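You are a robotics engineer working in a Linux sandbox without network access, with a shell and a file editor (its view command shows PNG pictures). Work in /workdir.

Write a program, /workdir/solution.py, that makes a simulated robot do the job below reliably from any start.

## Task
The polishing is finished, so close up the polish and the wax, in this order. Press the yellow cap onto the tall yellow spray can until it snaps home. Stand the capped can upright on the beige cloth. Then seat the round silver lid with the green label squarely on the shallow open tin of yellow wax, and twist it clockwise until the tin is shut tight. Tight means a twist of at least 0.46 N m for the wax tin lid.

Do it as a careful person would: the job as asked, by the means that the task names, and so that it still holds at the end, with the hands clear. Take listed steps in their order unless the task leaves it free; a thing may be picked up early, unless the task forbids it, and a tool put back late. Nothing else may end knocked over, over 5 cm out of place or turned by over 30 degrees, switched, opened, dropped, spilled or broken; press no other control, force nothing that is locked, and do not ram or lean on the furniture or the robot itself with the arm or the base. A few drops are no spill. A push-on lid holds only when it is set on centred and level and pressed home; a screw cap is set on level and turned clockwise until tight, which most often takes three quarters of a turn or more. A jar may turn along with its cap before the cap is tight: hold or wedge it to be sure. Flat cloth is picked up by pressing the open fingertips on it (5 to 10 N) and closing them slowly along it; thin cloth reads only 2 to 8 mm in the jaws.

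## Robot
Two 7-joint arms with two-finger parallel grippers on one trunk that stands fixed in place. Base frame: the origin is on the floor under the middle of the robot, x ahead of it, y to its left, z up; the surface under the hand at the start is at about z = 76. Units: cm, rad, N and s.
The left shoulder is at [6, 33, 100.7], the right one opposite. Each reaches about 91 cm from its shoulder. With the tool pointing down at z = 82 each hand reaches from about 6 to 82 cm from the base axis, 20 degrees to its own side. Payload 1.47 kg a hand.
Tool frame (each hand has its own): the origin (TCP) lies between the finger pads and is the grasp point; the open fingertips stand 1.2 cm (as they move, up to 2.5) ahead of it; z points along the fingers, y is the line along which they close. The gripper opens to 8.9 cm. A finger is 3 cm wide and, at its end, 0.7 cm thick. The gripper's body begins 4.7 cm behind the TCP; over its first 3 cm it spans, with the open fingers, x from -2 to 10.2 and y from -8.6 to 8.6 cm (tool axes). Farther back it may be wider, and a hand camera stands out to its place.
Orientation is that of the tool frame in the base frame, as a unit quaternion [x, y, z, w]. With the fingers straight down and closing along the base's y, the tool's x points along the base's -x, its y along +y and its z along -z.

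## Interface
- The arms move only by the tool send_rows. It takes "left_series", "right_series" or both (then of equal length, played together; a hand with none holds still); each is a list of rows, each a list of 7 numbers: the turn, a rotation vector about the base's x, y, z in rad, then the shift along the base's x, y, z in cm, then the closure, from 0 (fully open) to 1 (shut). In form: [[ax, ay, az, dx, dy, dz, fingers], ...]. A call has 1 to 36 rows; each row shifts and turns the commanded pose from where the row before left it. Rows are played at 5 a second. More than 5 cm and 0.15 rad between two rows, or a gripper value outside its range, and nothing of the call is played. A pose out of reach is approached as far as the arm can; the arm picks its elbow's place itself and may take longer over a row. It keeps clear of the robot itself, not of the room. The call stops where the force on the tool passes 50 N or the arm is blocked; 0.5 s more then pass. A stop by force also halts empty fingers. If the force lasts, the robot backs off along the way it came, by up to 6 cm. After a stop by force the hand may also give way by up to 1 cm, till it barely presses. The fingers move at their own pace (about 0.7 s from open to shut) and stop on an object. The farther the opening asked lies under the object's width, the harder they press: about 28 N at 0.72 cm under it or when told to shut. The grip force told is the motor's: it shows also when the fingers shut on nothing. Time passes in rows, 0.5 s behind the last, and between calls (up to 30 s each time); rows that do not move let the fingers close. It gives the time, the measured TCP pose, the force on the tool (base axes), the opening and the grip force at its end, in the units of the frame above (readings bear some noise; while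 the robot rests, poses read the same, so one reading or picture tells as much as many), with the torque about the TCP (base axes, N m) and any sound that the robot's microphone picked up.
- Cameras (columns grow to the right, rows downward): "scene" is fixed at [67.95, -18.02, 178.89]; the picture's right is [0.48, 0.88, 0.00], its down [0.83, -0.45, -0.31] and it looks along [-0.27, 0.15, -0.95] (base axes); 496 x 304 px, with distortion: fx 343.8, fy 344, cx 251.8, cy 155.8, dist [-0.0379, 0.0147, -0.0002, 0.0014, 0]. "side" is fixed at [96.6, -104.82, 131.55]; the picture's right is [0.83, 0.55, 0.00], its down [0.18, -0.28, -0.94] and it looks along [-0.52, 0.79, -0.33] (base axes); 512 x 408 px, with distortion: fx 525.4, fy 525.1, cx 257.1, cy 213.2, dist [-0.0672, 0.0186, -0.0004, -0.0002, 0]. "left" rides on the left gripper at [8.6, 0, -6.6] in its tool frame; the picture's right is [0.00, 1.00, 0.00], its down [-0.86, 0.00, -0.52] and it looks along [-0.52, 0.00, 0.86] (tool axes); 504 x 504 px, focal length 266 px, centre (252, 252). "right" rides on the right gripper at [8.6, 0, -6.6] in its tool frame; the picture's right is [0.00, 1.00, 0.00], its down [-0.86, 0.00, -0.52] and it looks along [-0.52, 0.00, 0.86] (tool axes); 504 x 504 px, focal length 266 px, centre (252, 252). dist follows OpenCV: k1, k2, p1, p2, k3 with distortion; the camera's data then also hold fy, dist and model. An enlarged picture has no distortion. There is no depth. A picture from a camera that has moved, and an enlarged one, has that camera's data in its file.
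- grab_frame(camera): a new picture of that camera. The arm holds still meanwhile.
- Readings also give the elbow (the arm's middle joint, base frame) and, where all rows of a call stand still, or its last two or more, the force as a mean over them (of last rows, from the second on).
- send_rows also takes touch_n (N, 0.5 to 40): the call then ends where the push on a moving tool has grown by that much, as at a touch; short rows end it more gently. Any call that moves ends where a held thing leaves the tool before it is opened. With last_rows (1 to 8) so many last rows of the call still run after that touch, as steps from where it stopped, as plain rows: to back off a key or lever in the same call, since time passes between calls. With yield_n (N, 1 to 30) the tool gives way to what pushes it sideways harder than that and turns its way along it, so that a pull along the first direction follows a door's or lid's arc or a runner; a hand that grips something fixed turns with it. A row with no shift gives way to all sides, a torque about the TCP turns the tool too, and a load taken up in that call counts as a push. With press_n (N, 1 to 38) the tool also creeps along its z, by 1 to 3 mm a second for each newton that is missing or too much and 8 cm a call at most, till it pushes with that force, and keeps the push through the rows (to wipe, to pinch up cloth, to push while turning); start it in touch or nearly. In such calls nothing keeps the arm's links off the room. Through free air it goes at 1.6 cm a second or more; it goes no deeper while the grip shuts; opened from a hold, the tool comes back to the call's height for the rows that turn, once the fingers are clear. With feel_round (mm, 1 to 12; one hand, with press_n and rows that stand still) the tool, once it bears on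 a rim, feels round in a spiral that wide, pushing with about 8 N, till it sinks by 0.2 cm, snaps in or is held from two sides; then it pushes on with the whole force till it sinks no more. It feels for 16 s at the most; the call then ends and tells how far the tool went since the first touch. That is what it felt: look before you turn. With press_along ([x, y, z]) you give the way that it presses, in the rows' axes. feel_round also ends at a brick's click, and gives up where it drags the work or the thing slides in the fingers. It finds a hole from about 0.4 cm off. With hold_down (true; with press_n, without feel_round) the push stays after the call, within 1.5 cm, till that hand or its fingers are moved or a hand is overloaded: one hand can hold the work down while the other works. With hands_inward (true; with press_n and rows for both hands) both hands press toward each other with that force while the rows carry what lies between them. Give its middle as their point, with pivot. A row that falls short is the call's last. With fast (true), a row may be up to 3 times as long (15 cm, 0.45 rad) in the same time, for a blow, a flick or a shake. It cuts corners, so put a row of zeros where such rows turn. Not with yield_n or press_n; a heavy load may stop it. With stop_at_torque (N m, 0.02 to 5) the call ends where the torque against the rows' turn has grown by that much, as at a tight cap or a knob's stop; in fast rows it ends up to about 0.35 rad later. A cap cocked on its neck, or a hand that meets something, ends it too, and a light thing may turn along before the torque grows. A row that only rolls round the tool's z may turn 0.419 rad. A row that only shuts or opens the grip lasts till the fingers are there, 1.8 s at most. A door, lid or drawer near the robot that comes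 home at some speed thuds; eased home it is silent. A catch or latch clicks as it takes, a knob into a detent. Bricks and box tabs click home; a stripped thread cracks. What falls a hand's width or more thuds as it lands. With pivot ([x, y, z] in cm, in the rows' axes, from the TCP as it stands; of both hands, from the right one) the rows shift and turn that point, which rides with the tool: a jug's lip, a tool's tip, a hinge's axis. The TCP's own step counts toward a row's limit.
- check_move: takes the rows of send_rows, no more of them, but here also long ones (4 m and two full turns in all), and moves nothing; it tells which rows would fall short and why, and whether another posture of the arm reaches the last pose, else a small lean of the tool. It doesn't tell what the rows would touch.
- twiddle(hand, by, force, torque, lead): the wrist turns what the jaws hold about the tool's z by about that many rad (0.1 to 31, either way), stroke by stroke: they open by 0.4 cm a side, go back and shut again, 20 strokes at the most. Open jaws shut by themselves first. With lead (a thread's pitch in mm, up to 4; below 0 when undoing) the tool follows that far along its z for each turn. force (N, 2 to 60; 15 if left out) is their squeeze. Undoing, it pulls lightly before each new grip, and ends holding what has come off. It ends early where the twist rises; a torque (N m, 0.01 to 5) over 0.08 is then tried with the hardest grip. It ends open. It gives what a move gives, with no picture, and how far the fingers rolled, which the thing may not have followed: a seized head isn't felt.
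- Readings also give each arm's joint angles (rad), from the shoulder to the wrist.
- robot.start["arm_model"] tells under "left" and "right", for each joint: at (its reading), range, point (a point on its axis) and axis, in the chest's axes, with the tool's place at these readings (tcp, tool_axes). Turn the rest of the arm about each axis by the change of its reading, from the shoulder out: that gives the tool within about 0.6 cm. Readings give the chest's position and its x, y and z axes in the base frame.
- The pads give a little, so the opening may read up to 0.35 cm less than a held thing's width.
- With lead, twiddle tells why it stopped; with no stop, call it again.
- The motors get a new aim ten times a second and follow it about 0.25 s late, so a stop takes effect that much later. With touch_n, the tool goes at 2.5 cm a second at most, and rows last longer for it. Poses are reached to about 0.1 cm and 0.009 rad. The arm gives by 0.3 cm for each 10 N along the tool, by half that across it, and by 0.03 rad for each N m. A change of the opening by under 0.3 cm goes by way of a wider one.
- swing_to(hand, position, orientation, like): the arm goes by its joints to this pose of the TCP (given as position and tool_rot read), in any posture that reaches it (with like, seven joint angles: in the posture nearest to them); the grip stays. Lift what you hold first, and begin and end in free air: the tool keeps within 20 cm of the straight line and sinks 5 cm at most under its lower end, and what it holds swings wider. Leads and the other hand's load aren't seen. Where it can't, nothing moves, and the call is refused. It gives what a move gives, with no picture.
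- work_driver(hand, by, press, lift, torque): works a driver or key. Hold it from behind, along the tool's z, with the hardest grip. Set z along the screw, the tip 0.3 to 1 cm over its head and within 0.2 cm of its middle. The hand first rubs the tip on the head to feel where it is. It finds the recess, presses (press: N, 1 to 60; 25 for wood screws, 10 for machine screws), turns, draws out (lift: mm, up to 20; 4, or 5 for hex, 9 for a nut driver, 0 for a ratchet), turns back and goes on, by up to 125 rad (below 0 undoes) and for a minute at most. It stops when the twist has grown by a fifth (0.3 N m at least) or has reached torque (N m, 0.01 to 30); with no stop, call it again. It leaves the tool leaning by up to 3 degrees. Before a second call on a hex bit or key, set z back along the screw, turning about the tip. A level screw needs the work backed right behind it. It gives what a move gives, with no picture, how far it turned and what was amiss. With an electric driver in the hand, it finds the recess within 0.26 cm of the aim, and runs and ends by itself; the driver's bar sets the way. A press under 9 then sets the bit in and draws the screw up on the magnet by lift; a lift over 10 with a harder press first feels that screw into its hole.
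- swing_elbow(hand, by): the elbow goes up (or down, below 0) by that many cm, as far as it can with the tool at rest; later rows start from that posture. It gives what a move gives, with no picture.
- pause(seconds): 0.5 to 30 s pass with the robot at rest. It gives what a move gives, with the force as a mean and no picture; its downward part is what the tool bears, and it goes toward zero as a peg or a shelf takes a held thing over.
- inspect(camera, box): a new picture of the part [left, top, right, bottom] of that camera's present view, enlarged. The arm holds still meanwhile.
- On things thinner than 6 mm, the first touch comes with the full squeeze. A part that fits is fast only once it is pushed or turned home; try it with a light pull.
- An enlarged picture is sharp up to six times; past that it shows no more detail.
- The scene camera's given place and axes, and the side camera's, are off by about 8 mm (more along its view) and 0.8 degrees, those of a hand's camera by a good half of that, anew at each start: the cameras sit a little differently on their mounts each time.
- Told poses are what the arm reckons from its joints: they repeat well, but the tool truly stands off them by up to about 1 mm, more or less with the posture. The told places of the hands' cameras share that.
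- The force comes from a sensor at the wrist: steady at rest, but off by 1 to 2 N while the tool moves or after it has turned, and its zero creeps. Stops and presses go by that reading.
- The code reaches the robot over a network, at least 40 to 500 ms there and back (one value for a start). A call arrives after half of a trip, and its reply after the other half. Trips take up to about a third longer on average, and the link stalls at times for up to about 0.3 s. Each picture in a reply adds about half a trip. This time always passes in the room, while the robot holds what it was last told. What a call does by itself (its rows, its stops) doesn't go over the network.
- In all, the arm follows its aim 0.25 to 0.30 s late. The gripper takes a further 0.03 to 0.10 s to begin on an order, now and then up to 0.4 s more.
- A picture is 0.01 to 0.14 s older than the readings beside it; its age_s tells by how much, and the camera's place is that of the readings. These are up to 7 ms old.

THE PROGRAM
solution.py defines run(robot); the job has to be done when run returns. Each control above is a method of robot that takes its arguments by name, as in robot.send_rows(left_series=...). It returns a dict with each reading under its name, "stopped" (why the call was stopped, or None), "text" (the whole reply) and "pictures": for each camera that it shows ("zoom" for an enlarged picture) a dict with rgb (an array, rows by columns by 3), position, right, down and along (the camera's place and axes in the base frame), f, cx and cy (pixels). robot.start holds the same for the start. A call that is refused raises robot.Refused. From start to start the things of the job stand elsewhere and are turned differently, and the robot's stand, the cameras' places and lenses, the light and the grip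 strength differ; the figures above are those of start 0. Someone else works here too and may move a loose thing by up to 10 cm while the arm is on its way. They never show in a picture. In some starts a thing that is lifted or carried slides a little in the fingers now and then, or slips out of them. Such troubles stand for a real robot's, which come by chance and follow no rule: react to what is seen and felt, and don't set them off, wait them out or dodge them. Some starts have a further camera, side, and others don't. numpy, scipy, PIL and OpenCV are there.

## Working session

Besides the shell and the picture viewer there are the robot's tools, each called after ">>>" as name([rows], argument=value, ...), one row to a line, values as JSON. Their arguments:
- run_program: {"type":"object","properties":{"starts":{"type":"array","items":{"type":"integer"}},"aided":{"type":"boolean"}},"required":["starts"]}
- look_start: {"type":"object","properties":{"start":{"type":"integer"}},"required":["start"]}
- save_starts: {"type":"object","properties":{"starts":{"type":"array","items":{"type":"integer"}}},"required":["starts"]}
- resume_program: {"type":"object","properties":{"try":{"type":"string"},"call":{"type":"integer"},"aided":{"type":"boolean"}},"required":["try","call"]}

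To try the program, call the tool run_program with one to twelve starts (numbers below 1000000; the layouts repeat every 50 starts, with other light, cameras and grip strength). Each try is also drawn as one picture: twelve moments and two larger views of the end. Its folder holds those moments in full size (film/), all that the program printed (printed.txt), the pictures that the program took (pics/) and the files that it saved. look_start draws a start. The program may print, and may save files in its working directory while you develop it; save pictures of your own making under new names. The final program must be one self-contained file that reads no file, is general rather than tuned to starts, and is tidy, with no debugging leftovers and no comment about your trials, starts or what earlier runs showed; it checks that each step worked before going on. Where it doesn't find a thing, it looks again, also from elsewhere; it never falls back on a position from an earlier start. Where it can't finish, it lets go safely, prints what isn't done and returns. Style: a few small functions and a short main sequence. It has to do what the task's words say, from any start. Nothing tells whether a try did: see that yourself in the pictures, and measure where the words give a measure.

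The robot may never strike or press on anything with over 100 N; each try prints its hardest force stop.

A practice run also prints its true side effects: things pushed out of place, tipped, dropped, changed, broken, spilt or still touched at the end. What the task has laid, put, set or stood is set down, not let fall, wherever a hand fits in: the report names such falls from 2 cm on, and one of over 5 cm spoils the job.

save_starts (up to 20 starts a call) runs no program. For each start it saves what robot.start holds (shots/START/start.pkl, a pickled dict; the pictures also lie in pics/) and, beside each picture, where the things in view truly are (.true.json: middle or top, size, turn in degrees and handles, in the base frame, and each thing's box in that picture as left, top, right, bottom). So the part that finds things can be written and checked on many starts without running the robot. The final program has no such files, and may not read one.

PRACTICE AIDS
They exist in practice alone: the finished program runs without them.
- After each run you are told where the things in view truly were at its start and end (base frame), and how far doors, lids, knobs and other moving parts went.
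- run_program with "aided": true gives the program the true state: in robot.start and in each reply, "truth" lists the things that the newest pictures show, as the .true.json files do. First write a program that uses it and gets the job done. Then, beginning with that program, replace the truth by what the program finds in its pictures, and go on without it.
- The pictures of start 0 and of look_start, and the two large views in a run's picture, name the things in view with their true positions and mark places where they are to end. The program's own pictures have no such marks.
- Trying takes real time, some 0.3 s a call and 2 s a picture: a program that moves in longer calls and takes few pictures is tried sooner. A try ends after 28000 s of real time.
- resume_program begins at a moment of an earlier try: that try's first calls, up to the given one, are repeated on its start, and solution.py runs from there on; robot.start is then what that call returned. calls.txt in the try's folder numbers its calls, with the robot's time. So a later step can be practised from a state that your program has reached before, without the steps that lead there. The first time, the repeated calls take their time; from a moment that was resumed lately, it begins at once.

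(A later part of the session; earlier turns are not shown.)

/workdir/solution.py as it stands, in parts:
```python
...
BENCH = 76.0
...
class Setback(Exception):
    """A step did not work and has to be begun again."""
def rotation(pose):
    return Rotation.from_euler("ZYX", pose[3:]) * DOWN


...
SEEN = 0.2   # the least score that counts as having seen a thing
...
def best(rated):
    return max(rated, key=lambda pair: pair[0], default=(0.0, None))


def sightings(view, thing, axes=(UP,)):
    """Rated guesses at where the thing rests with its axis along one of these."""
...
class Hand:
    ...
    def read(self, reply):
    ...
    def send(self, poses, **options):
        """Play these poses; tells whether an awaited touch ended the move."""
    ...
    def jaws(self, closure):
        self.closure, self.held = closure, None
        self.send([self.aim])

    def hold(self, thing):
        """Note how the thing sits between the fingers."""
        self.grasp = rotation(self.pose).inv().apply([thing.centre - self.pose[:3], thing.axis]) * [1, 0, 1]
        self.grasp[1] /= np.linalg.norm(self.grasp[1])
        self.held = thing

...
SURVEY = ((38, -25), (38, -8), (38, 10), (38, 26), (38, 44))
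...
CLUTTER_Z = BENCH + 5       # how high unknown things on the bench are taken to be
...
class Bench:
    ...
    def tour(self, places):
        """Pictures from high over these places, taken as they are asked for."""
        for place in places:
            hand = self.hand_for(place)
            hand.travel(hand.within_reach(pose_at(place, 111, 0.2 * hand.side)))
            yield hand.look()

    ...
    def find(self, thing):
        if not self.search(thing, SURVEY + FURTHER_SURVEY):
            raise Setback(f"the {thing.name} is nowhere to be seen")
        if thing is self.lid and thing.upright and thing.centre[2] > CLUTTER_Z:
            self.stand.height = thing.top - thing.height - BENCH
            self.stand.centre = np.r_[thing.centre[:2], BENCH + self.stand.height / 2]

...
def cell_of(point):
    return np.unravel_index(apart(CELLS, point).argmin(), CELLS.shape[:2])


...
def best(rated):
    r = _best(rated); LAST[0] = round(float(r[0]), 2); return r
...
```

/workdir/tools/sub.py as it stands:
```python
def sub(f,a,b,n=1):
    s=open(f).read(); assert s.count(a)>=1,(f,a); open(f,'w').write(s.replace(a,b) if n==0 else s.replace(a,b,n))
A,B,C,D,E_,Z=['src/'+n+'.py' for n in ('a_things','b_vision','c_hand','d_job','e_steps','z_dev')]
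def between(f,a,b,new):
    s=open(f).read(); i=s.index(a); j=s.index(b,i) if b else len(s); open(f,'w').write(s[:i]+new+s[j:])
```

```bash
cd /workdir && cat src/c_hand.py src/d_job.py
```

```text
# ---------------------------------------------------------------- moving

CAMERA = np.array([8.6, 0.0, -6.6])   # in the tool frame
CAMERA_AXES = np.array([[0, 1, 0], [-0.86, 0, -0.52], [-0.52, 0, 0.86]])
OPEN = 8.9
GAP = 1.8                             # kept between what moves and what stands
CLEAR_Z = 102.5                       # the fingers pass over the standing can
SWING_Z = 106.5                       # they still do where a swing sinks


def finger_points(width, side):
    """Points on one finger at this opening, in the tool frame."""
    tip = 2.5 - 1.3 * (width / OPEN) ** 2
    section = ((0, tip), (0.9, tip), (1.1, -1.5), (1.8, -2.7), (2.6, -3.9), (4.2, -4.7), (0, -4.7))
    return np.array([(x, side * (width / 2 + y), z) for x in (-1.5, 0, 1.5) for y, z in section])


def hand_points(width):
    """Points on the fingers, the gripper's body, the camera and the wrist, in the tool frame."""
    body = product((-3, 3), np.linspace(-1, 1, 7) * (width / 2 + 4.2), (-5.5, -9))
    camera = product((5, 7.5, 10.2), (-2.5, 0, 2.5), (-6.3, -11))
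    wrist = arcs(*[(4.5, z) for z in range(-28, -9, 4)])
    return np.vstack([finger_points(width, 1), finger_points(width, -1), *body, *camera, wrist])


def clearance(poses, width, things):
    """The least gap between the hand at any of these poses and the things."""
    shape = hand_points(width)
    points = np.vstack([rotation(pose).apply(shape) + pose[:3] for pose in poses])
    return min((np.maximum(apart(points, thing.centre) - thing.radius, points[:, 2] - thing.top).min()
                for thing in things), default=np.inf)


def lift_to_clear(pose, width, things):
    """How much higher the hand has to be to pass over the things."""
    points = rotation(pose).apply(hand_points(width)) + pose[:3]
    return max(np.max(thing.top + GAP - points[:, 2], initial=0, where=apart(points, thing.centre) < thing.radius + GAP)
               for thing in things)


class Hand:
    """One arm with its gripper, its camera and what it holds."""

    def __init__(self, robot, name, sounds):
        self.robot, self.name, self.sounds = robot, name, sounds
        self.side = 1 if name == "left" else -1
        self.shoulder = np.array([6.0, 33.0 * self.side, 100.7])
        self.home = pose_at((33, 8 + 42 * self.side), 110, 0.7 * self.side)
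        self.closure, self.held, self.grasp = 0.0, None, None
        self.mount, self.calibrated, self.camera_offsets = np.zeros(6), False, []
        self.read(robot.start)
        self.aim = self.pose.copy()

    def read(self, reply):
        angles = (Rotation.from_quat(reply[f"{self.name}_tool_rot"]) * DOWN.inv()).as_euler("ZYX")
        angles[0] = self.wrap(angles[0])
        self.pose = np.r_[reply[f"{self.name}_position"], angles]
        self.force = np.array(reply[f"{self.name}_contact_force"])
        self.torque = np.array(reply[f"{self.name}_wrist_torque"])
        self.width = reply[f"{self.name}_gripper_width"]
        self.listen(reply)

    def listen(self, reply):
        self.sounds += re.findall(r"\b(snap|pop|crack)", "".join(re.findall("heard:.*", reply["text"])))
        return reply

    def wrap(self, yaw):
        """The same yaw within the turn that this wrist can make."""
        return self.side * ((self.side * yaw + 0.5) % (2 * np.pi) - 0.5)

    def within_reach(self, pose):
        """The pose, drawn in toward the shoulder if the wrist would lie too far out."""
        wrist = pose[:3] + rotation(pose).apply([0, 0, -21.2]) - self.shoulder
        excess = max(0.0, 1 - np.sqrt(69.5 ** 2 - wrist[2] ** 2) / np.hypot(*wrist[:2]))
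        return np.r_[pose[:2] - excess * wrist[:2], pose[2:]]

    def series(self, poses):
        rows = [[*(rotation(b) * rotation(a).inv()).as_rotvec(), *(b - a)[:3], self.closure]
                for a, b in zip([self.aim, *poses], poses)]
        return {f"{self.name}_series": np.array(rows).tolist()}

    def arrived(self, reply, goal):
        """Take in the reply to a move, and keep track of what is held."""
        self.read(reply)
        short = np.abs(self.pose - goal) > np.repeat([0.12, 0.012], 3)
        self.aim = np.array(self.pose if reply["stopped"] or short.any() else goal)
        if self.held:
            thing = self.held
            offset, thing.axis = rotation(self.pose).apply(self.grasp)
            thing.centre = self.pose[:3] + offset
            if "left the tool" in (reply["stopped"] or "") or self.width < 2 * thing.radius - 0.9:
                self.held = None
                raise Setback(f"the {thing.name} slipped out of the fingers")

    def send(self, poses, **options):
        """Play these poses; tells whether an awaited touch ended the move."""
        reply = self.robot.send_rows(**self.series(poses), **options)
        self.arrived(reply, poses[-1])
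        if reply["stopped"] and not options:
            raise Setback(f"the {self.name} arm was stopped: {reply['stopped']}")
        if "out of reach" in reply["text"] and np.abs(self.pose - poses[-1]).max() > 0.5:
            raise Setback(f"the {self.name} arm fell short")
        return bool(reply["stopped"])

    def move(self, goal, step=4.0, turn=0.14, **options):
        change = goal - self.aim
        count = int(max(np.linalg.norm(change[:3]) / step, np.abs(change[3:]).sum() / turn)) + 1
        path = np.linspace(self.aim, goal, count + 1)[1:]
        return any(self.send(path[first:first + 36], **options) for first in range(0, count, 36))

    def to_height(self, z, step=2.0, **options):
        return self.move(np.r_[self.aim[:2], z, self.aim[3:]], step, **options)

    def lower(self, z, touch_n):
        """Go down slowly; tells whether something was touched on the way."""
        return self.to_height(z, 0.3, touch_n=touch_n)

    def high_over(self, pose):
        return self.within_reach(np.r_[pose[:2], max(pose[2], SWING_Z), pose[3:]])

    def rise(self):
        if self.aim[2] < SWING_Z - 0.3:
            self.move(self.high_over(self.aim), 2.5)

    def swing(self, goal):
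        """Go by the joints into the posture that has the elbow on top, or else straight."""
        x, y, _ = goal[:3] - self.shoulder
        bearing = -self.side * np.arctan2(y, x)
        like = np.array([bearing + 0.15, 0, -0.15, 1.8, 0, 1.5, bearing + self.side * goal[3] - np.pi])
        try:
            self.arrived(self.robot.swing_to(hand=self.name, position=goal[:3].tolist(), like=like.tolist(),
                                             orientation=rotation(goal).as_quat().tolist()), goal)
        except self.robot.Refused:
            self.move(goal)

    def travel(self, goal):
        """Go to a pose, over the top of everything unless it is close by."""
        if apart(goal, self.aim) > 2 or np.abs(goal - self.aim)[3:].max() > 0.2:
            self.rise()
            self.swing(self.high_over(goal))
        if np.abs(goal - self.aim).max() > 0.3 and self.move(goal, 0.5, touch_n=8):
            raise Setback(f"the {self.name} hand met something on its way")

    def jaws(self, closure):
        self.closure, self.held = closure, None
        self.send([self.aim])

    def hold(self, thing):
        """Note how the thing sits between the fingers."""
        self.grasp = rotation(self.pose).inv().apply([thing.centre - self.pose[:3], thing.axis]) * [1, 0, 1]
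        self.grasp[1] /= np.linalg.norm(self.grasp[1])
        self.held = thing

    def view_of(self, reply, camera):
        """The picture without the gripper's body, and with the camera placed by the tool's told pose."""
        view = View(self.listen(reply)["pictures"][camera], self.mount)
        self.camera_offsets.append(view.origin - self.pose[:3] - rotation(self.pose).apply(CAMERA))
        view.origin = view.origin - np.mean(self.camera_offsets, axis=0)
        view.hide(rotation(self.pose).apply(list(product((0, 3.9), (-8, 8), (-8, -4.5)))) + self.pose[:3])
        return view

    def blank_fingers(self, view):
        for side in (-1, 1):
            view.hide(rotation(self.pose).apply(finger_points(self.width, side)) + self.pose[:3])
        return view

    def look(self):
        """A picture without the fingers and what they hold."""
        view = self.view_of(self.robot.grab_frame(camera=self.name), self.name)
        if self.held:
            self.check_grasp(view)
            view.hide_thing(self.held, 0.15)
        return self.blank_fingers(view)

    def look_closely(self, thing):
        """An enlarged picture of where the thing is expected."""
        size = np.hypot(thing.radius, thing.height / 2) if thing.lying else thing.radius
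        around = arcs((size + 2, thing.half_height + 1), (size + 2, -thing.half_height)) + thing.centre
        local = (rotation(self.pose).inv().apply(around - self.pose[:3]) - CAMERA) @ CAMERA_AXES.T
        pixels = np.clip(252 + 266 * local[:, :2] / local[:, 2:], 20, 484)
        box = [int(edge) for edge in (*pixels.min(0) - 8, *pixels.max(0) + 8)]
        return self.blank_fingers(self.view_of(self.robot.inspect(camera=self.name, box=box), "zoom"))

    def check_grasp(self, view):
        """See whether the held thing has slid or swung between the pads."""
        thing, tcp = self.held, self.pose[:3]
        x, y, z = rotation(self.pose).as_matrix().T
        guesses = [replace(thing)]
        for angle, depth in product(np.linspace(-0.6, 0.6, 9), (0, 1, 2)):
            offset, axis = Rotation.from_rotvec(angle * y).apply([thing.centre - tcp, thing.axis])
            centres = tcp + offset + depth * z + np.outer(np.linspace(-2.5, 2.5, 21), x)
            weights = colour_match(view, replace(thing, axis=axis), centres) ** 4 + 1e-9
            guesses.append(replace(thing, axis=axis, centre=np.average(centres, 0, weights)))
        scores = [fit([view], guess, np.vstack([SHIFT, [0, 0, 0, *y]]), first=0.7)
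                  * colour_match(view, guess, guess.centre[None])[0] ** 0.5 for guess in guesses]
        scores[0] = 1.2 * scores[0] + 0.05
        _, guess = best(zip(scores, guesses))
        slid, swung = np.linalg.norm(guess.centre - thing.centre), guess.axis @ thing.axis < np.cos(0.09)
        if swung or slid > 0.35 + 0.03 * thing.height:
            thing.centre, thing.axis = guess.centre, guess.axis
            self.hold(thing)
        if swung or slid > 1.0:
            raise Setback(f"the {thing.name} slid in the fingers")


# ---------------------------------------------------------------- finding, picking and placing

SURVEY = ((38, -25), (38, -8), (38, 10), (38, 26), (38, 44))
FURTHER_SURVEY = ((54, 40), (28, 32), (54, 18), (28, -2), (56, -8), (56, -32))
CIRCUIT = ((0.3, (-3, 0, 5)), (1.6, (2, 6, 0)), (3.1, (-4, 0, 0)), (4.4, (2, -6, 0)))   # yaw, tool point
CELLS = np.moveaxis(np.mgrid[23.0:78, -50:62], 0, -1)
CLUTTER_Z = BENCH + 5       # how high unknown things on the bench are taken to be
SQUARE = np.pi / 2          # a yaw square to the bench, and so clear of the corners of the lid's stand
LEAN = 0.34                 # how far the hand can lean to its camera's side near the bench
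PITCHES = (-LEAN, np.pi / 2 - LEAN)
YAWS = np.arange(2, 51) * np.pi / 30


class Bench:
    """The two hands and what they know of the things on the bench."""

    def __init__(self, robot):
        self.robot, self.sounds = robot, []
        self.known = np.zeros(CELLS.shape[:2], bool)   # bare bench, or under a thing of the job
        self.hands = self.right, self.left = [Hand(robot, name, self.sounds) for name in ("right", "left")]
        self.open_can, self.capped_can, self.cap, self.tin, self.lid, self.cloth = make_things()
        self.stand = Thing("lid's stand", 4.3, 0.0)

    @property
    def capped(self):
        return [sound for sound in self.sounds if sound != "crack"][-1:] == ["snap"]

    def obstacles(self, *but):
        polish = [self.open_can, self.cap] if self.capped_can.centre is None else [self.capped_can]
        return [thing for thing in (*polish, self.tin, self.lid, self.stand)
                if thing.centre is not None and thing not in but]

    def use(self, hand):
        """Get the other hand out of this one's way."""
        other = self.left if hand is self.right else self.right
        if apart(other.aim, other.home) > 1:
            other.travel(other.home)
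        return hand

    def hand_for(self, point):
        return self.use(self.right if apart(point, self.right.shoulder) < 64 or point[1] < 10 else self.left)

    def tour(self, places):
        """Pictures from high over these places, taken as they are asked for."""
        for place in places:
            hand = self.hand_for(place)
            hand.travel(hand.within_reach(pose_at(place, 111, 0.2 * hand.side)))
            yield hand.look()

    def examine(self, thing, guess):
        """Look at a likely place from all sides; tells whether the thing is there, and notes how it rests."""
        hand, views = self.hand_for(guess.centre), []
        for yaw, tool_point in CIRCUIT:
            go = hand.move if views else hand.travel
            go(hand.within_reach(pose_at(guess.centre, CLEAR_Z, yaw * hand.side, 0, tool_point)))
            views.append(hand.look_closely(guess))
        if not hand.calibrated:
            score, guess = rate(views, guess, thing.motions, calibrate=True, first=2.0)
            hand.calibrated = score > SEEN
            hand.mount *= hand.calibrated
        axes = (UP, -UP, *thing.fallen) if thing is self.cap else [guess.axis]
        score, guess = best(rate(views, guess.turned(axis), thing.motions) for axis in axes)
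        loose_score, loose = rate(views, guess, TUMBLE)
        if loose_score > (1.4 if loose.axis @ guess.axis > np.cos(0.05) else 1.1) * score:
            score, guess = loose_score, loose
        if score > SEEN:
            thing.centre, thing.axis = guess.centre, guess.axis
        return score > SEEN

    def search(self, thing, places=()):
        """Look for the thing near where it was last seen, then from over these places."""
        last = [] if thing.centre is None else [thing.centre[:2] - (7, 0)]
        twin = {self.cap: self.open_can, self.open_can: self.cap}.get(thing)
        for view in self.tour([*last, *places]):
            if twin and twin.centre is not None:
                view.hide_thing(twin, 0.3)
            for axes in ([UP], thing.fallen):
                score, guess = best(sightings(view, thing, axes))
                if score > 0.7 * SEEN and self.examine(thing, guess):
                    return True
        return False

    def find(self, thing):
        if not self.search(thing, SURVEY + FURTHER_SURVEY):
            raise Setback(f"the {thing.name} is nowhere to be seen")
        if thing is self.lid and thing.upright and thing.centre[2] > CLUTTER_Z:
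            self.stand.height = thing.top - thing.height - BENCH
            self.stand.centre = np.r_[thing.centre[:2], BENCH + self.stand.height / 2]

    def spot(self, view, thing):
        """Bring the thing's place up to date from one picture; tells whether it is seen."""
        score, guess = rate([view], thing, thing.motions, first=0.6)
        if score < 1.5 * SEEN or not thing.rings:
            nearby = [(0.9 * rating, other) for rating, other in sightings(view, thing, [thing.axis])
                      if apart(other.centre, thing.centre) < 14]
            score, guess = best([(score, guess), *nearby])
        if score > SEEN:
            thing.centre, thing.axis = guess.centre, guess.axis
        return score > SEEN

    def handiness(self, hand, pose, thing):
        """Rates a pose for handling the thing: clear of the others, and with the wrist at ease."""
        others = [other for other in self.obstacles(thing) if apart(other.centre, pose) > 2]
        return min(clearance([pose], OPEN, others), 1.5) - 0.05 * abs(pose[3] - SQUARE * hand.side) - 0.2 * abs(pose[4])

    def grip_pose(self, hand, thing):
        """A grip that closes level, and from which the thing can be turned upright."""
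        point = thing.centre + thing.axis * thing.grip * (thing.axis[2] > 0.7)
        heading = np.arctan2(thing.axis[1], thing.axis[0])
        yaws = hand.side * YAWS if abs(thing.axis[2]) > 0.993 else hand.wrap(heading + np.array([0, np.pi]))
        poses = [pose_at(point, max(point[2], BENCH + 1.55 + 1.5 * abs(pitch)), yaw, pitch)
                 for yaw, pitch in product(yaws, [0] if thing.upright else LEAN * np.arange(-1, 2.1, 0.5))]

        def merit(pose):
            pitch = righting_pitch(rotation(pose).inv().apply(thing.axis))
            return self.handiness(hand, pose, thing) - 0.3 * abs(pitch) - abs(pitch - np.clip(pitch, *PITCHES))

        return max(poses, key=merit)

    def pick(self, hand, thing):
        self.use(hand).jaws(0)
        for _ in range(4):
            grip, before = self.grip_pose(hand, thing), thing.centre
            hand.travel(np.r_[grip[:2], thing.top + 3, grip[3:]])
            if not self.spot(hand.look(), thing):
                break
            if apart(before, thing.centre) < 0.6:
                hand.move(np.r_[grip[:2] + (thing.centre - before)[:2], thing.top + 2.2, grip[3:]])
                if hand.lower(grip[2], 4) and hand.pose[2] > grip[2] + 0.3:
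                    raise Setback(f"the fingers met something on the way round the {thing.name}")
                hand.jaws(1)
                if abs(hand.width - 2 * thing.radius) > 0.5:
                    raise Setback(f"the fingers missed the {thing.name}")
                return hand.hold(thing)
        raise Setback(f"the {thing.name} is not where it was")

    def chart(self, views):
        """Note where the bench is bare, or will be once the things of the job are taken away."""
        for view, thing in product(views, self.obstacles()):
            view.hide_thing(thing, 1.5)
        points = np.dstack([CELLS, np.full(CELLS.shape[:2], BENCH)])
        bare = np.array([view.sample("bare", view.project(points))[..., 0] for view in views])
        self.known = np.nansum(bare, axis=0) > 0.7 * np.isfinite(bare).sum(0)
        for thing in self.obstacles():
            self.known |= apart(CELLS, thing.centre) < thing.radius + 3

    def room(self):
        """For each cell, how far it is from the bench's edge and from unknown things."""
        return distance_transform_edt(np.pad(self.known, 1))[1:-1, 1:-1]

    def carrying_path(self, hand, goal):
        """Poses that take the held thing to a goal round other things, or just over them."""
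        thing, offset, others = hand.held, hand.grasp[0], self.obstacles(hand.held)
        spare = self.room() - thing.radius
        ground = np.where(spare < 0.5, CLUTTER_Z, BENCH)
        for other in others:
            ground = np.maximum(ground, other.top * (apart(CELLS, other.centre) < other.radius + thing.radius + GAP))
        cost, end = ground - BENCH + 10 * (spare < 0.5) + (spare < 2.5), goal[:3] + rotation(goal).apply(offset)
        if ground[cell_of(end)] > BENCH:   # what stands at the goal may have been shifted
            near = apart(CELLS, end) < 16
            cost[near], ground[near] = 0, np.maximum(ground[near], ground[cell_of(end)])
        way = cheapest_way(gaussian_filter(cost, 0.8), thing.centre, end)
        count = int(max(len(way) / 1.3, np.abs(goal - hand.aim)[3:].sum() / 0.1)) + 2
        way = resample(way, np.arange(len(way)), np.linspace(0, len(way) - 1, count))
        poses = np.array([pose_at(place, ground[cell_of(place)] + GAP + thing.height / 2, *angles, offset)
                          for place, angles in zip(way, np.linspace(hand.aim[3:5], goal[3:5], count))])
        poses[:, 2] += [lift_to_clear(pose, hand.width, others) for pose in poses]
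        poses[-1, 2] = max(poses[-1, 2], goal[2])
        index = np.arange(count)
        poses[:, 2] = (poses[:, 2] - 2.0 * np.abs(index - index[:, None])).max(1)
        return poses

    def carry(self, hand, place, yaw, foot_z=BENCH):
        """Bring the held thing upright over a place, checking the grasp on the way; gives the view from there."""
        for _ in range(12):
            path = self.carrying_path(hand, placing_pose(hand, place, foot_z, yaw))
            if abs(path[0, 2] - hand.aim[2]) > 0.5:
                hand.to_height(path[0, 2], 1.5)
            leg = np.array_split(path, len(path) // 22 + 1)[0]
            hand.send(leg)
            view = hand.look()
            if len(leg) == len(path):
                return view
        raise Setback(f"no way was found for the {hand.held.name}")

    def carry_over(self, hand, target, choose_yaw, foot_z):
        """Carry the held thing over a target, following the target if it has been moved; gives the yaw."""
        for _ in range(4):
            before, yaw = target.centre, choose_yaw()
            views = (self.carry(hand, before, hand.wrap(yaw + turn * hand.side), foot_z + turn)
                     for turn in (0, 1.6, 3.2))
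            if not any(self.spot(view, target) for view in views):
                break
            if apart(before, target.centre) < 1.2 and abs(hand.aim[3] - yaw) < 0.1:
                return yaw
        raise Setback(f"the {target.name} is not where it was")

    def touch_down(self, hand, place, foot_z, touch_n):
        """Lower the held thing till it bears on something, which is expected at foot_z."""
        goal = placing_pose(hand, place, foot_z, hand.aim[3])
        hand.move(np.r_[goal[:2], max(hand.aim[2], goal[2] + 1), goal[3:]], 0.5, 0.05)
        if not hand.lower(goal[2] - 1.8, touch_n):
            raise Setback(f"nothing was felt under the {hand.held.name}")
        if hand.pose[2] > goal[2] + 1.5:
            raise Setback(f"the {hand.held.name} met something too high up")

    def free_spot(self, hand):
        """A near patch of bare bench for the held thing that the right hand reaches too."""
        thing = hand.held
        gaps = [self.room(), *(apart(CELLS, other.centre) - other.radius - 1 for other in self.obstacles(thing))]
        spare = np.min(gaps, axis=0) - thing.radius
        good = (spare > 2) & (np.maximum(apart(CELLS, hand.shoulder), apart(CELLS, self.right.shoulder)) < 62.5)
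        if not good.any():
            raise Setback(f"there is no free place for the {thing.name}")
        cost = apart(CELLS, thing.centre) - 4 * np.minimum(spare, 4 if thing.upright else 7)
        return CELLS[good][cost[good].argmin()]

    def put_down(self, hand):
        """Stand the held thing on a free patch of the bench."""
        spot = self.free_spot(hand)
        yaw = max(hand.side * YAWS, key=lambda yaw: self.handiness(hand, placing_pose(hand, spot, BENCH, yaw), hand.held))
        self.carry(hand, spot, yaw)
        self.touch_down(hand, spot, BENCH, 5)
        hand.jaws(0)
        hand.rise()

    def make_ready(self, thing):
        """Find the thing, and see that it stands upright within reach of the right hand."""
        for _ in range(4):
            self.find(thing)
            hand = self.hand_for(thing.centre)
            if hand is self.right and thing.upright:
                return
            self.pick(hand, thing)
            self.put_down(hand)
        raise Setback(f"the {thing.name} could not be stood up")


def cell_of(point):
    return np.unravel_index(apart(CELLS, point).argmin(), CELLS.shape[:2])


def cheapest_way(cost, start, goal):
    """A smooth line of places from start to goal, short and over cells that cost little."""
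    steps = np.array([[1.4, 1, 1.4], [1, 99, 1], [1.4, 1, 1.4]])
    cost = cost + 0.03 * (apart(CELLS, start) + apart(CELLS, goal) - apart(start, goal))
    total = np.full(cost.shape, 1e6)
    total[cell_of(goal)] = 0
    for _ in range(sum(cost.shape)):
        total = np.minimum(total, grey_erosion(total, structure=-steps) + cost)
    cells, padded = [cell_of(start)], np.pad(total, 1, constant_values=1e7)
    while total[cells[-1]] > 0:
        i, j = cells[-1]
        di, dj = np.unravel_index((padded[i:i + 3, j:j + 3] + steps).argmin(), (3, 3))
        cells.append((i + di - 1, j + dj - 1))
    way = gaussian_filter1d([CELLS[cell] for cell in cells], 1.5, axis=0, mode="nearest")
    return np.vstack([start[:2], way[1:-1], goal[:2]])


def righting_pitch(axis):
    """The pitch that stands a thing upright whose axis, in the tool frame, is this."""
    return (np.arctan2(axis[0], -axis[2]) + 2.4) % (2 * np.pi) - 2.4


def placing_pose(hand, place, foot_z, yaw):
    """The pose that has the held thing over a place, as near upright as the hand may lean."""
    offset, axis = hand.grasp
    pitch = np.clip(righting_pitch(axis), *PITCHES)
    placed = replace(hand.held, axis=rotation(pose_at(place, 0, yaw, pitch)).apply(axis))
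    return pose_at(place, foot_z + placed.half_height, yaw, pitch, offset)
```

```bash
cd /workdir && cat src/e_steps.py src/z_dev.py; cat tools/build.sh tools/l.sh tools/r.sh tools/sub.py
```

```text
# ---------------------------------------------------------------- the steps

CAP_SEAT = BENCH + 16.4   # height of the cap's rim when it is home
LID_SEAT = BENCH + 1.75   # height of the lid's rim where its thread begins
FINGERTIP = (1.4, 0, 2.5)  # the edge of the shut fingers that is lowest when they lean
TIGHT = 0.68              # N m; the 0.46 asked for, with the drag of pressing and the wrists' error
STROKE = 0.7              # rad


def survey(bench):
    """Look the bench over, and calibrate the right camera on the tin."""
    views = list(bench.tour(SURVEY[::-1]))
    for thing in (bench.tin, bench.lid, bench.cap, bench.open_can):
        score, guess = best(pair for view in views for pair in sightings(view, thing))
        if score > SEEN:
            thing.centre = guess.centre
    bench.find(bench.tin)
    bench.find(bench.lid)
    bench.chart(views)


def set_cap_on(bench):
    hand, can, cap = bench.right, bench.open_can, bench.cap
    bench.make_ready(can)
    bench.make_ready(cap)
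    bench.pick(hand, cap)
    bench.carry_over(hand, can, lambda: -SQUARE, can.top + 2)
    bench.touch_down(hand, can.centre, CAP_SEAT, 4)
    hand.jaws(0)
    bench.capped_can.centre = np.r_[can.centre[:2], BENCH + bench.capped_can.height / 2]


def press_cap_home(bench):
    hand, can = bench.right, bench.capped_can
    hand.travel(pose_at(can.centre, CLEAR_Z, -SQUARE))
    if not bench.spot(hand.look(), can):
        raise Setback("the cap is not on the can")
    hand.travel(pose_at(can.centre, can.top + 2, -SQUARE, -0.05, FINGERTIP))
    hand.jaws(1)
    if hand.lower(can.top + 1.5, 3):
        hand.send([hand.aim] * 18, press_n=27)
    hand.to_height(CLEAR_Z, 0.2)
    if not bench.capped:
        raise Setback("the cap did not snap home")


def cap_the_can(bench):
    if bench.capped_can.centre is None or not bench.search(bench.capped_can):
        bench.capped_can.centre = None
        set_cap_on(bench)
    press_cap_home(bench)


def find_cloth(bench):
    cloth, hand = bench.cloth, bench.right
    last = [] if cloth.centre is None else [cloth.centre]
    for view in bench.tour([*last, *FURTHER_SURVEY[::-1], *SURVEY]):
        score, guess = best(pair for pair in sightings(view, cloth) if apart(pair[1].centre, hand.shoulder) < 75)
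        if score > 0.8:
            cloth.centre = guess.centre
            return
    raise Setback("the cloth is nowhere to be seen")


def is_on_cloth(bench):
    can, cloth = bench.capped_can, bench.cloth
    return bench.capped and can.upright and cloth.centre is not None and apart(can.centre, cloth.centre) < 3


def stand_can_on_cloth(bench):
    hand, can, cloth = bench.right, bench.capped_can, bench.cloth
    if not bench.capped:
        cap_the_can(bench)
    bench.make_ready(can)
    if not is_on_cloth(bench):
        find_cloth(bench)
        bench.pick(hand, can)
        if not bench.capped:
            hand.jaws(0)
            raise Setback("the cap came loose")
        bench.carry_over(hand, cloth, lambda: -SQUARE, CLUTTER_Z)
        bench.touch_down(hand, cloth.centre, BENCH + 0.3, 8)
        hand.jaws(0)
        bench.find(can)
    if not is_on_cloth(bench):
        raise Setback("the can does not stand capped on the cloth")


def is_seated(lid):
    return lid.axis[2] > np.cos(0.07) and abs(lid.centre[2] - lid.height / 2 - LID_SEAT + 0.15) < 0.35


def room_to_turn(bench, yaw):
    """The yaws, clockwise from this one, through which the open hand can turn over the tin."""
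    others = bench.obstacles(bench.lid, bench.tin)
    return list(takewhile(lambda turned: clearance([pose_at(bench.tin.centre, LID_SEAT + 0.6, turned)], OPEN, others) > 0,
                          yaw - np.arange(0, 2.35, 0.1)))


def seat_the_lid(bench):
    """Set the lid on the tin and run it down its thread as far as the fingers have room."""
    hand, lid, tin = bench.right, bench.lid, bench.tin
    bench.make_ready(lid)
    if not is_seated(lid):
        if apart(lid.centre, tin.centre) > lid.radius:
            bench.find(tin)
        bench.pick(hand, lid)
        yaw = bench.carry_over(hand, tin, lambda: max(-YAWS[:32], key=lambda yaw: len(room_to_turn(bench, yaw))),
                               tin.top + 7)
        bench.touch_down(hand, tin.centre, LID_SEAT, 3)
        hand.send([hand.aim] * 6, press_n=7)
        rim = lid.centre[2] - lid.height / 2
        hand.send([hand.aim, *(placing_pose(hand, lid.centre, rim, turned) for turned in room_to_turn(bench, yaw))],
                  press_n=7)
        hand.jaws(0)
        bench.find(lid)
    if not is_seated(lid):
        raise Setback("the lid does not sit squarely on the tin")
    tin.centre = np.r_[lid.centre[:2], tin.centre[2]]


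def fingertip_pose(hand, centre, angle, z, radius=3.7):
    """The shut fingers, leaning outward, with their tip on the lid's top on this hand's side."""
    place = centre[:2] + hand.side * radius * np.array([-np.sin(angle), np.cos(angle)])
    return pose_at(place, z, hand.side * 1.5 * np.pi + angle, -LEAN, FINGERTIP)


def move_fingertips(bench, path, **options):
    """Move both hands through (angle, z, radius) round the lid; gives the twist that they feel about it."""
    centre = bench.lid.centre
    poses = {hand: [fingertip_pose(hand, centre, *point) for point in path] for hand in bench.hands}
    reply = bench.robot.send_rows(**bench.right.series(poses[bench.right]), **bench.left.series(poses[bench.left]),
                                  **options)
    for hand in bench.hands:
        hand.arrived(reply, poses[hand][-1])
    if reply["stopped"] or "out of reach" in reply["text"]:
        raise Setback("the hands were held up at the lid")
    return sum(np.cross(hand.pose[:3] - centre, hand.force)[2] / 100 + hand.torque[2] for hand in bench.hands)


def twist_once(bench, start):
    """Press on the lid, which pins the tin to the bench, and turn it clockwise; gives the twist reached."""
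    z, press = bench.lid.top + 0.5, dict(press_n=28, press_along=[0, 0, -1])
    move_fingertips(bench, np.linspace((start, z + 5), (start, z), 6))
    zero = move_fingertips(bench, [(start, z)] * 3)
    move_fingertips(bench, [(start, z)] * 10, **press)
    angle, twist = start, zero
    while angle > start - STROKE + 0.01 and twist - zero < TIGHT + 0.05:
        step = 0.1 if twist - zero < TIGHT / 2 else 0.035
        angle -= step
        twist = move_fingertips(bench, [(angle + step / 2, z)] + [(angle, z)] * 3, **press)
    zero = move_fingertips(bench, [*np.linspace((angle, z), (angle, z + 1.5), 5), *[(angle, z + 1.5)] * 3])
    move_fingertips(bench, np.linspace((angle, z + 2, 3.7), (start, z + 6, 6), 8))
    return twist - zero


def tighten_the_lid(bench):
    lid = bench.lid

    def room(start):
        poses = [fingertip_pose(hand, lid.centre, start - turn, lid.top)
                 for hand in bench.hands for turn in np.linspace(0, STROKE, 5)]
        return min(clearance(poses, 0, bench.obstacles(lid, bench.tin)), 1.0) - 0.2 * abs(start - STROKE / 2)

    seat_the_lid(bench)
    start = max(np.linspace(-0.05, 0.75, 9), key=room)
    for hand in bench.hands:
        hand.jaws(1)
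        hand.travel(fingertip_pose(hand, lid.centre, start, CLEAR_Z - 3, 9))
    move_fingertips(bench, np.linspace((start, CLEAR_Z - 3, 6), (start, lid.top + 6.5, 6), 8))
    for _ in range(10):
        before = lid.centre
        if not bench.spot(bench.right.look(), lid) or apart(before, lid.centre) > 1.5:
            raise Setback("the tin is not where it was")
        lid.centre[2] = before[2]
        if twist_once(bench, start) > TIGHT:
            move_fingertips(bench, np.linspace((start, lid.top + 7, 6), (start, CLEAR_Z - 3, 7), 8))
            return
    raise Setback("the lid does not get tight")


def let_go(bench):
    """Put down what is held, and take the hands up and clear."""
    for hand in bench.hands * 4:
        with suppress(Setback, bench.robot.Refused):
            if hand.held:
                bench.put_down(hand)
    for hand in bench.hands:
        with suppress(Setback, bench.robot.Refused):
            if hand.held:
                hand.lower(BENCH, 5)
        with suppress(Setback, bench.robot.Refused):
            if hand.width > 0.5:
                hand.jaws(0)
            hand.rise()
    for hand in bench.hands:
        with suppress(Setback, bench.robot.Refused):
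            hand.travel(hand.home)
            hand.jaws(0)


def attempt(step, bench):
    """Do a step, beginning it anew after each setback; tells whether it got done."""
    for _ in range(8):
        try:
            step(bench)
            return True
        except (Setback, bench.robot.Refused) as setback:
            print(f"Setback: {setback}")
            let_go(bench)
    return False


def run(robot):
    bench = Bench(robot)
    steps = [survey, cap_the_can, stand_can_on_cloth, tighten_the_lid, stand_can_on_cloth]
    while steps and attempt(steps[0], bench):
        steps.pop(0)
    let_go(bench)
    print("Not done: " + ", ".join(step.__name__.replace("_", " ") for step in steps) if steps else "Done.")


# ======================= development harness
import pickle, traceback, functools
np.set_printoptions(suppress=True, precision=2, linewidth=200)
NAMES = {'spray can': 'furniture polish can', 'capped can': 'furniture polish can', 'yellow cap': 'lid', 'wax tin': 'wax tin', 'tin lid': 'wax tin lid', 'cloth': 'polishing cloth'}
TRUTH, DATA = {}, []
class Spy:
    def __init__(s, robot): s.r, s.start, s.Refused, s.t = robot, robot.start, robot.Refused, 0
    def __getattr__(s, name):
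        def call(**kw):
            rep = getattr(s.r, name)(**kw)
            TRUTH.update({o['name']: o for o in rep.get('truth') or []})
            if name in ('send_rows', 'swing_to', 'pause', 'swing_elbow'):
                extra = [l[:170].split('; the commanded')[0] for l in rep['text'].split('\n') if not l.startswith(('left_', 'right_', 'chest', 'time_s', 'left joints', 'right joints', 'stops so far'))]
                for n in ('right', 'left'):
                    if n + '_series' in kw or kw.get('hand') == n:
                        a = (Rotation.from_quat(rep[n + '_tool_rot']) * DOWN.inv()).as_euler('ZYX')
                        print('  ', n[0], rep['time_s'], np.r_[rep[n + '_position'], a], 'f', np.array(rep[n + '_contact_force']), 't', np.array(rep[n + '_wrist_torque']), 'w', rep[n + '_gripper_width'], rep[n + '_grasp_force'],
                              *[f'{k}={v}' for k, v in kw.items() if k.endswith(('_n', 'round'))], 'q', np.array(rep[n + '_joint angles']), *extra)
            return rep
        return call
def describe(t):
    if t is None or t.centre is None: return 'none'
    o = TRUTH.get(NAMES.get(t.name)); s = f"{t.name} {t.centre} tilt {np.degrees(np.arccos(np.clip(t.axis[2], -1, 1))):.1f}"
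    if t.axis[2] < 0.99: s += f' {t.axis}'
    return s + (f" ERR {t.centre - o['centre']} true tilt {o.get('tilt')}" if o else '')
def traced(owner, name, show):
    f = owner[name] if isinstance(owner, dict) else getattr(owner, name)
    @functools.wraps(f)
    def g(*a, **k):
        try: r = f(*a, **k)
        except Setback:
            if name == 'check_grasp': print('#', name, show(None, *a))
            raise
        print('#', name, show(r, *a)); return r
    if isinstance(owner, dict): owner[name] = g
    else: setattr(owner, name, g)
LAST = [0]
_best = best
def best(rated):
    r = _best(rated); LAST[0] = round(float(r[0]), 2); return r
_rate = rate
def rate(*a, **k):
    r = _rate(*a, **k); LAST[1:] = [round(float(r[0]), 2)]; return r
_view_of = Hand.view_of
def view_of(self, reply, camera):
    v = _view_of(self, reply, camera); picture = reply['pictures'][camera]
    if 'heard' in reply['text']: print('# PICTURE', re.findall('heard:.*', reply['text']))
    DATA.append(dict(tag=traceback.extract_stack()[-3].name, hand=self.name, pic=dict(picture, position=v.origin), pose=self.pose.copy(), width=self.width, mount=self.mount, truth=dict(TRUTH), held=self.held and (self.held.name, self.held.centre, self.held.axis)))
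    return v
Hand.view_of = view_of
traced(Bench, 'examine', lambda r, b, t, g, *a: f'p{len(DATA) - 1} {r} {LAST} {describe(t if r else g)}')
traced(Bench, 'spot', lambda r, b, v, t: f'p{len(DATA) - 1} {r} {LAST} {describe(t)}')
traced(Bench, 'free_spot', lambda r, *a: r)
traced(Hand, 'check_grasp', lambda r, h, v: f'p{len(DATA) - 1} {LAST[0]} {h.grasp.ravel()[[0, 2, 3]]} {describe(h.held)}')
traced(globals(), 'move_fingertips', lambda r, *a: f"{r:.2f} " + (f"tin {TRUTH['wax tin']['yaw']} lid {TRUTH['wax tin lid']['yaw']}" if TRUTH else ''))
traced(globals(), 'twist_once', lambda r, *a: f'{r:.2f}')
traced(globals(), 'find_cloth', lambda r, b: f'p{len(DATA) - 1} {LAST} {describe(b.cloth)}')
traced(globals(), 'survey', lambda r, b: f'{describe(b.cap)}; {describe(b.open_can)} mount {b.right.mount}')
_run = run
def run(robot):
    try: (globals().get('experiment') or _run)(Spy(robot))
    except Exception: print('# CRASH', traceback.format_exc())
    pickle.dump(DATA, open('data.pkl', 'wb'))
    print(' ' * 3000)
#!/bin/bash
# build.sh final | dev [extra files]
cd /workdir; m=$1; shift
if [ $m = final ]; then cat src/[a-e]_*.py > solution.py; else cat src/[a-e]_*.py src/z_dev.py "$@" > solution.py; fi
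python3 -c "import solution" && wc -l solution.py
#!/bin/bash
# l.sh run [width]: numbered, without motion lines that carry no remark
grep -n '' runs/$1/printed.txt | sed -e 's/ q \[[^]]*\]//' -e 's/  */ /g' -e 's/\[ /[/g' -e 's/(.* hand): the force on the tool changed by as much as was asked/touch/' | grep -v ':\s*$' | grep -E -v '^[0-9]+: [lr] .* w [0-9.]+ [0-9.-]+( [a-z_]+=[0-9.]+)*$' | cut -c1-${2:-170}
#!/bin/bash
# r.sh run from to [width]
grep -n '' runs/$1/printed.txt | sed -n "$2,$3p" | sed -e 's/ q \[[^]]*\]//' -e 's/  */ /g' -e 's/\[ /[/g' -e 's/(.* hand): the force on the tool changed by as much as was asked/touch/' | cut -c1-${4:-170}
def sub(f,a,b,n=1):
    s=open(f).read(); assert s.count(a)>=1,(f,a); open(f,'w').write(s.replace(a,b) if n==0 else s.replace(a,b,n))
A,B,C,D,E_,Z=['src/'+n+'.py' for n in ('a_things','b_vision','c_hand','d_job','e_steps','z_dev')]

def between(f,a,b,new):
    s=open(f).read(); i=s.index(a); j=s.index(b,i) if b else len(s); open(f,'w').write(s[:i]+new+s[j:])
```

```bash
cd /workdir && python3 - <<'E'
import sys; sys.path.insert(0,'tools')
from sub import *
sub(C,'''        self.width = reply[f"{self.name}_gripper_width"]
        self.listen(reply)

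    def listen(self, reply):
        self.sounds += re.findall(r"\\b(snap|pop|crack)", "".join(re.findall("heard:.*", reply["text"])))
        return reply
''','''        self.width = reply[f"{self.name}_gripper_width"]

    def listen(self, reply):
        heard = re.findall(r"\\b(snap|pop)", "".join(re.findall("heard:.*", reply["text"])))
        self.sounds += heard
        if heard[-1:] == ["pop"]:
            raise Setback("the cap came off the can")
        return reply
''')
between(C,'''        if self.held:
            thing = self.held
''','''    def send(self''','''        thing = self.held
        if thing:
            offset, thing.axis = rotation(self.pose).apply(self.grasp)
            thing.centre = self.pose[:3] + offset
            if "left the tool" in (reply["stopped"] or "") or self.width < 2 * thing.radius - 0.9:
                self.held = None
        self.listen(reply)
        if thing and not self.held:
            raise Setback(f"the {thing.name} slipped out of the fingers")

''')
sub(D,'''CLUTTER_Z = BENCH + 5       # how high unknown things on the bench are taken to be
''','''CLUTTER_Z = BENCH + 5       # how high unknown things on the bench are taken to be
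FLAT_Z = BENCH + 1.6        # likewise for flat things, which may have been shifted onto bare bench
''')
sub(D,'''        ground = np.where(spare < 0.5, CLUTTER_Z, BENCH)
''','''        ground = np.where(spare < 0.5, CLUTTER_Z, FLAT_Z)
''')
sub(D,'''cost, end = ground - BENCH + 10''','''cost, end = ground - FLAT_Z + 10''')
sub(D,'''        if ground[cell_of(end)] > BENCH: ''','''        if ground[cell_of(end)] > FLAT_Z: ''')
sub(D,'''    def examine(self, thing, guess):''','''    def glance(self, things):
        """Note roughly where these things are; gives the pictures."""
        views = list(self.tour(SURVEY[::-1]))
        for thing in things:
            score, guess = best(pair for view in views for pair in sightings(view, thing))
            if score > SEEN:
                thing.centre, thing.axis = guess.centre, guess.axis
        return views

    def examine(self, thing, guess):''')
sub(D,'''        """Stand the held thing on a free patch of the bench."""
''','''        """Stand the held thing on a free patch of the bench."""
        can, cap = self.capped_can, self.cap
        if hand.held is can and not self.capped:   # the can has dropped out of its cap
            cap.centre, cap.axis, can.centre = can.centre + can.axis * (can.height - cap.height) / 2, can.axis, None
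            hand.hold(cap)
            self.glance([self.open_can])
''')
between(E_,'''    views = list(bench.tour(SURVEY[::-1]))''','''    bench.find(bench.tin)''','''    views = bench.glance([bench.tin, bench.lid, bench.cap, bench.open_can])
''')
sub(E_,'''        if not bench.capped:
            hand.jaws(0)
            raise Setback("the cap came loose")
''','')
sub(D,'''        return [sound for sound in self.sounds if sound != "crack"][-1:] == ["snap"]''','''        return self.sounds[-1:] == ["snap"]''')
E
cat > tools/undef.py <<'E'
import ast,sys,builtins
src=open(sys.argv[1] if len(sys.argv)>1 else 'solution.py').read(); t=ast.parse(src)
defs=set(dir(builtins)); used=set(); attrs=set(); methods=set()
for n in ast.walk(t):
    if isinstance(n,(ast.FunctionDef,ast.ClassDef)): defs.add(n.name)
    if isinstance(n,ast.arg): defs.add(n.arg)
    if isinstance(n,ast.Name): (used if isinstance(n.ctx,ast.Load) else defs).add(n.id)
    if isinstance(n,ast.alias): defs.add(n.asname or n.name)
    if isinstance(n,ast.ExceptHandler) and n.name: defs.add(n.name)
    if isinstance(n,ast.Attribute): attrs.add(n.attr)
print('undefined',used-defs); print('unused',defs-used-attrs-set(dir(builtins)))
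import symtable
top=symtable.symtable(src,'s','exec'); g={s.get_name() for s in top.get_symbols() if s.is_assigned() or s.is_imported() or s.is_namespace()}|set(dir(builtins))
def walk(tb):
    for s in tb.get_symbols():
        if s.is_global() and s.is_referenced() and s.get_name() not in g: print('UNDEFINED global',s.get_name(),'in',tb.get_name())
    for c in tb.get_children(): walk(c)
walk(top)
E
bash tools/build.sh dev && python3 tools/undef.py
```

```text
1085 solution.py
undefined set()
unused {'__init__', '_', '__getattr__'}
UNDEFINED global self in top
```

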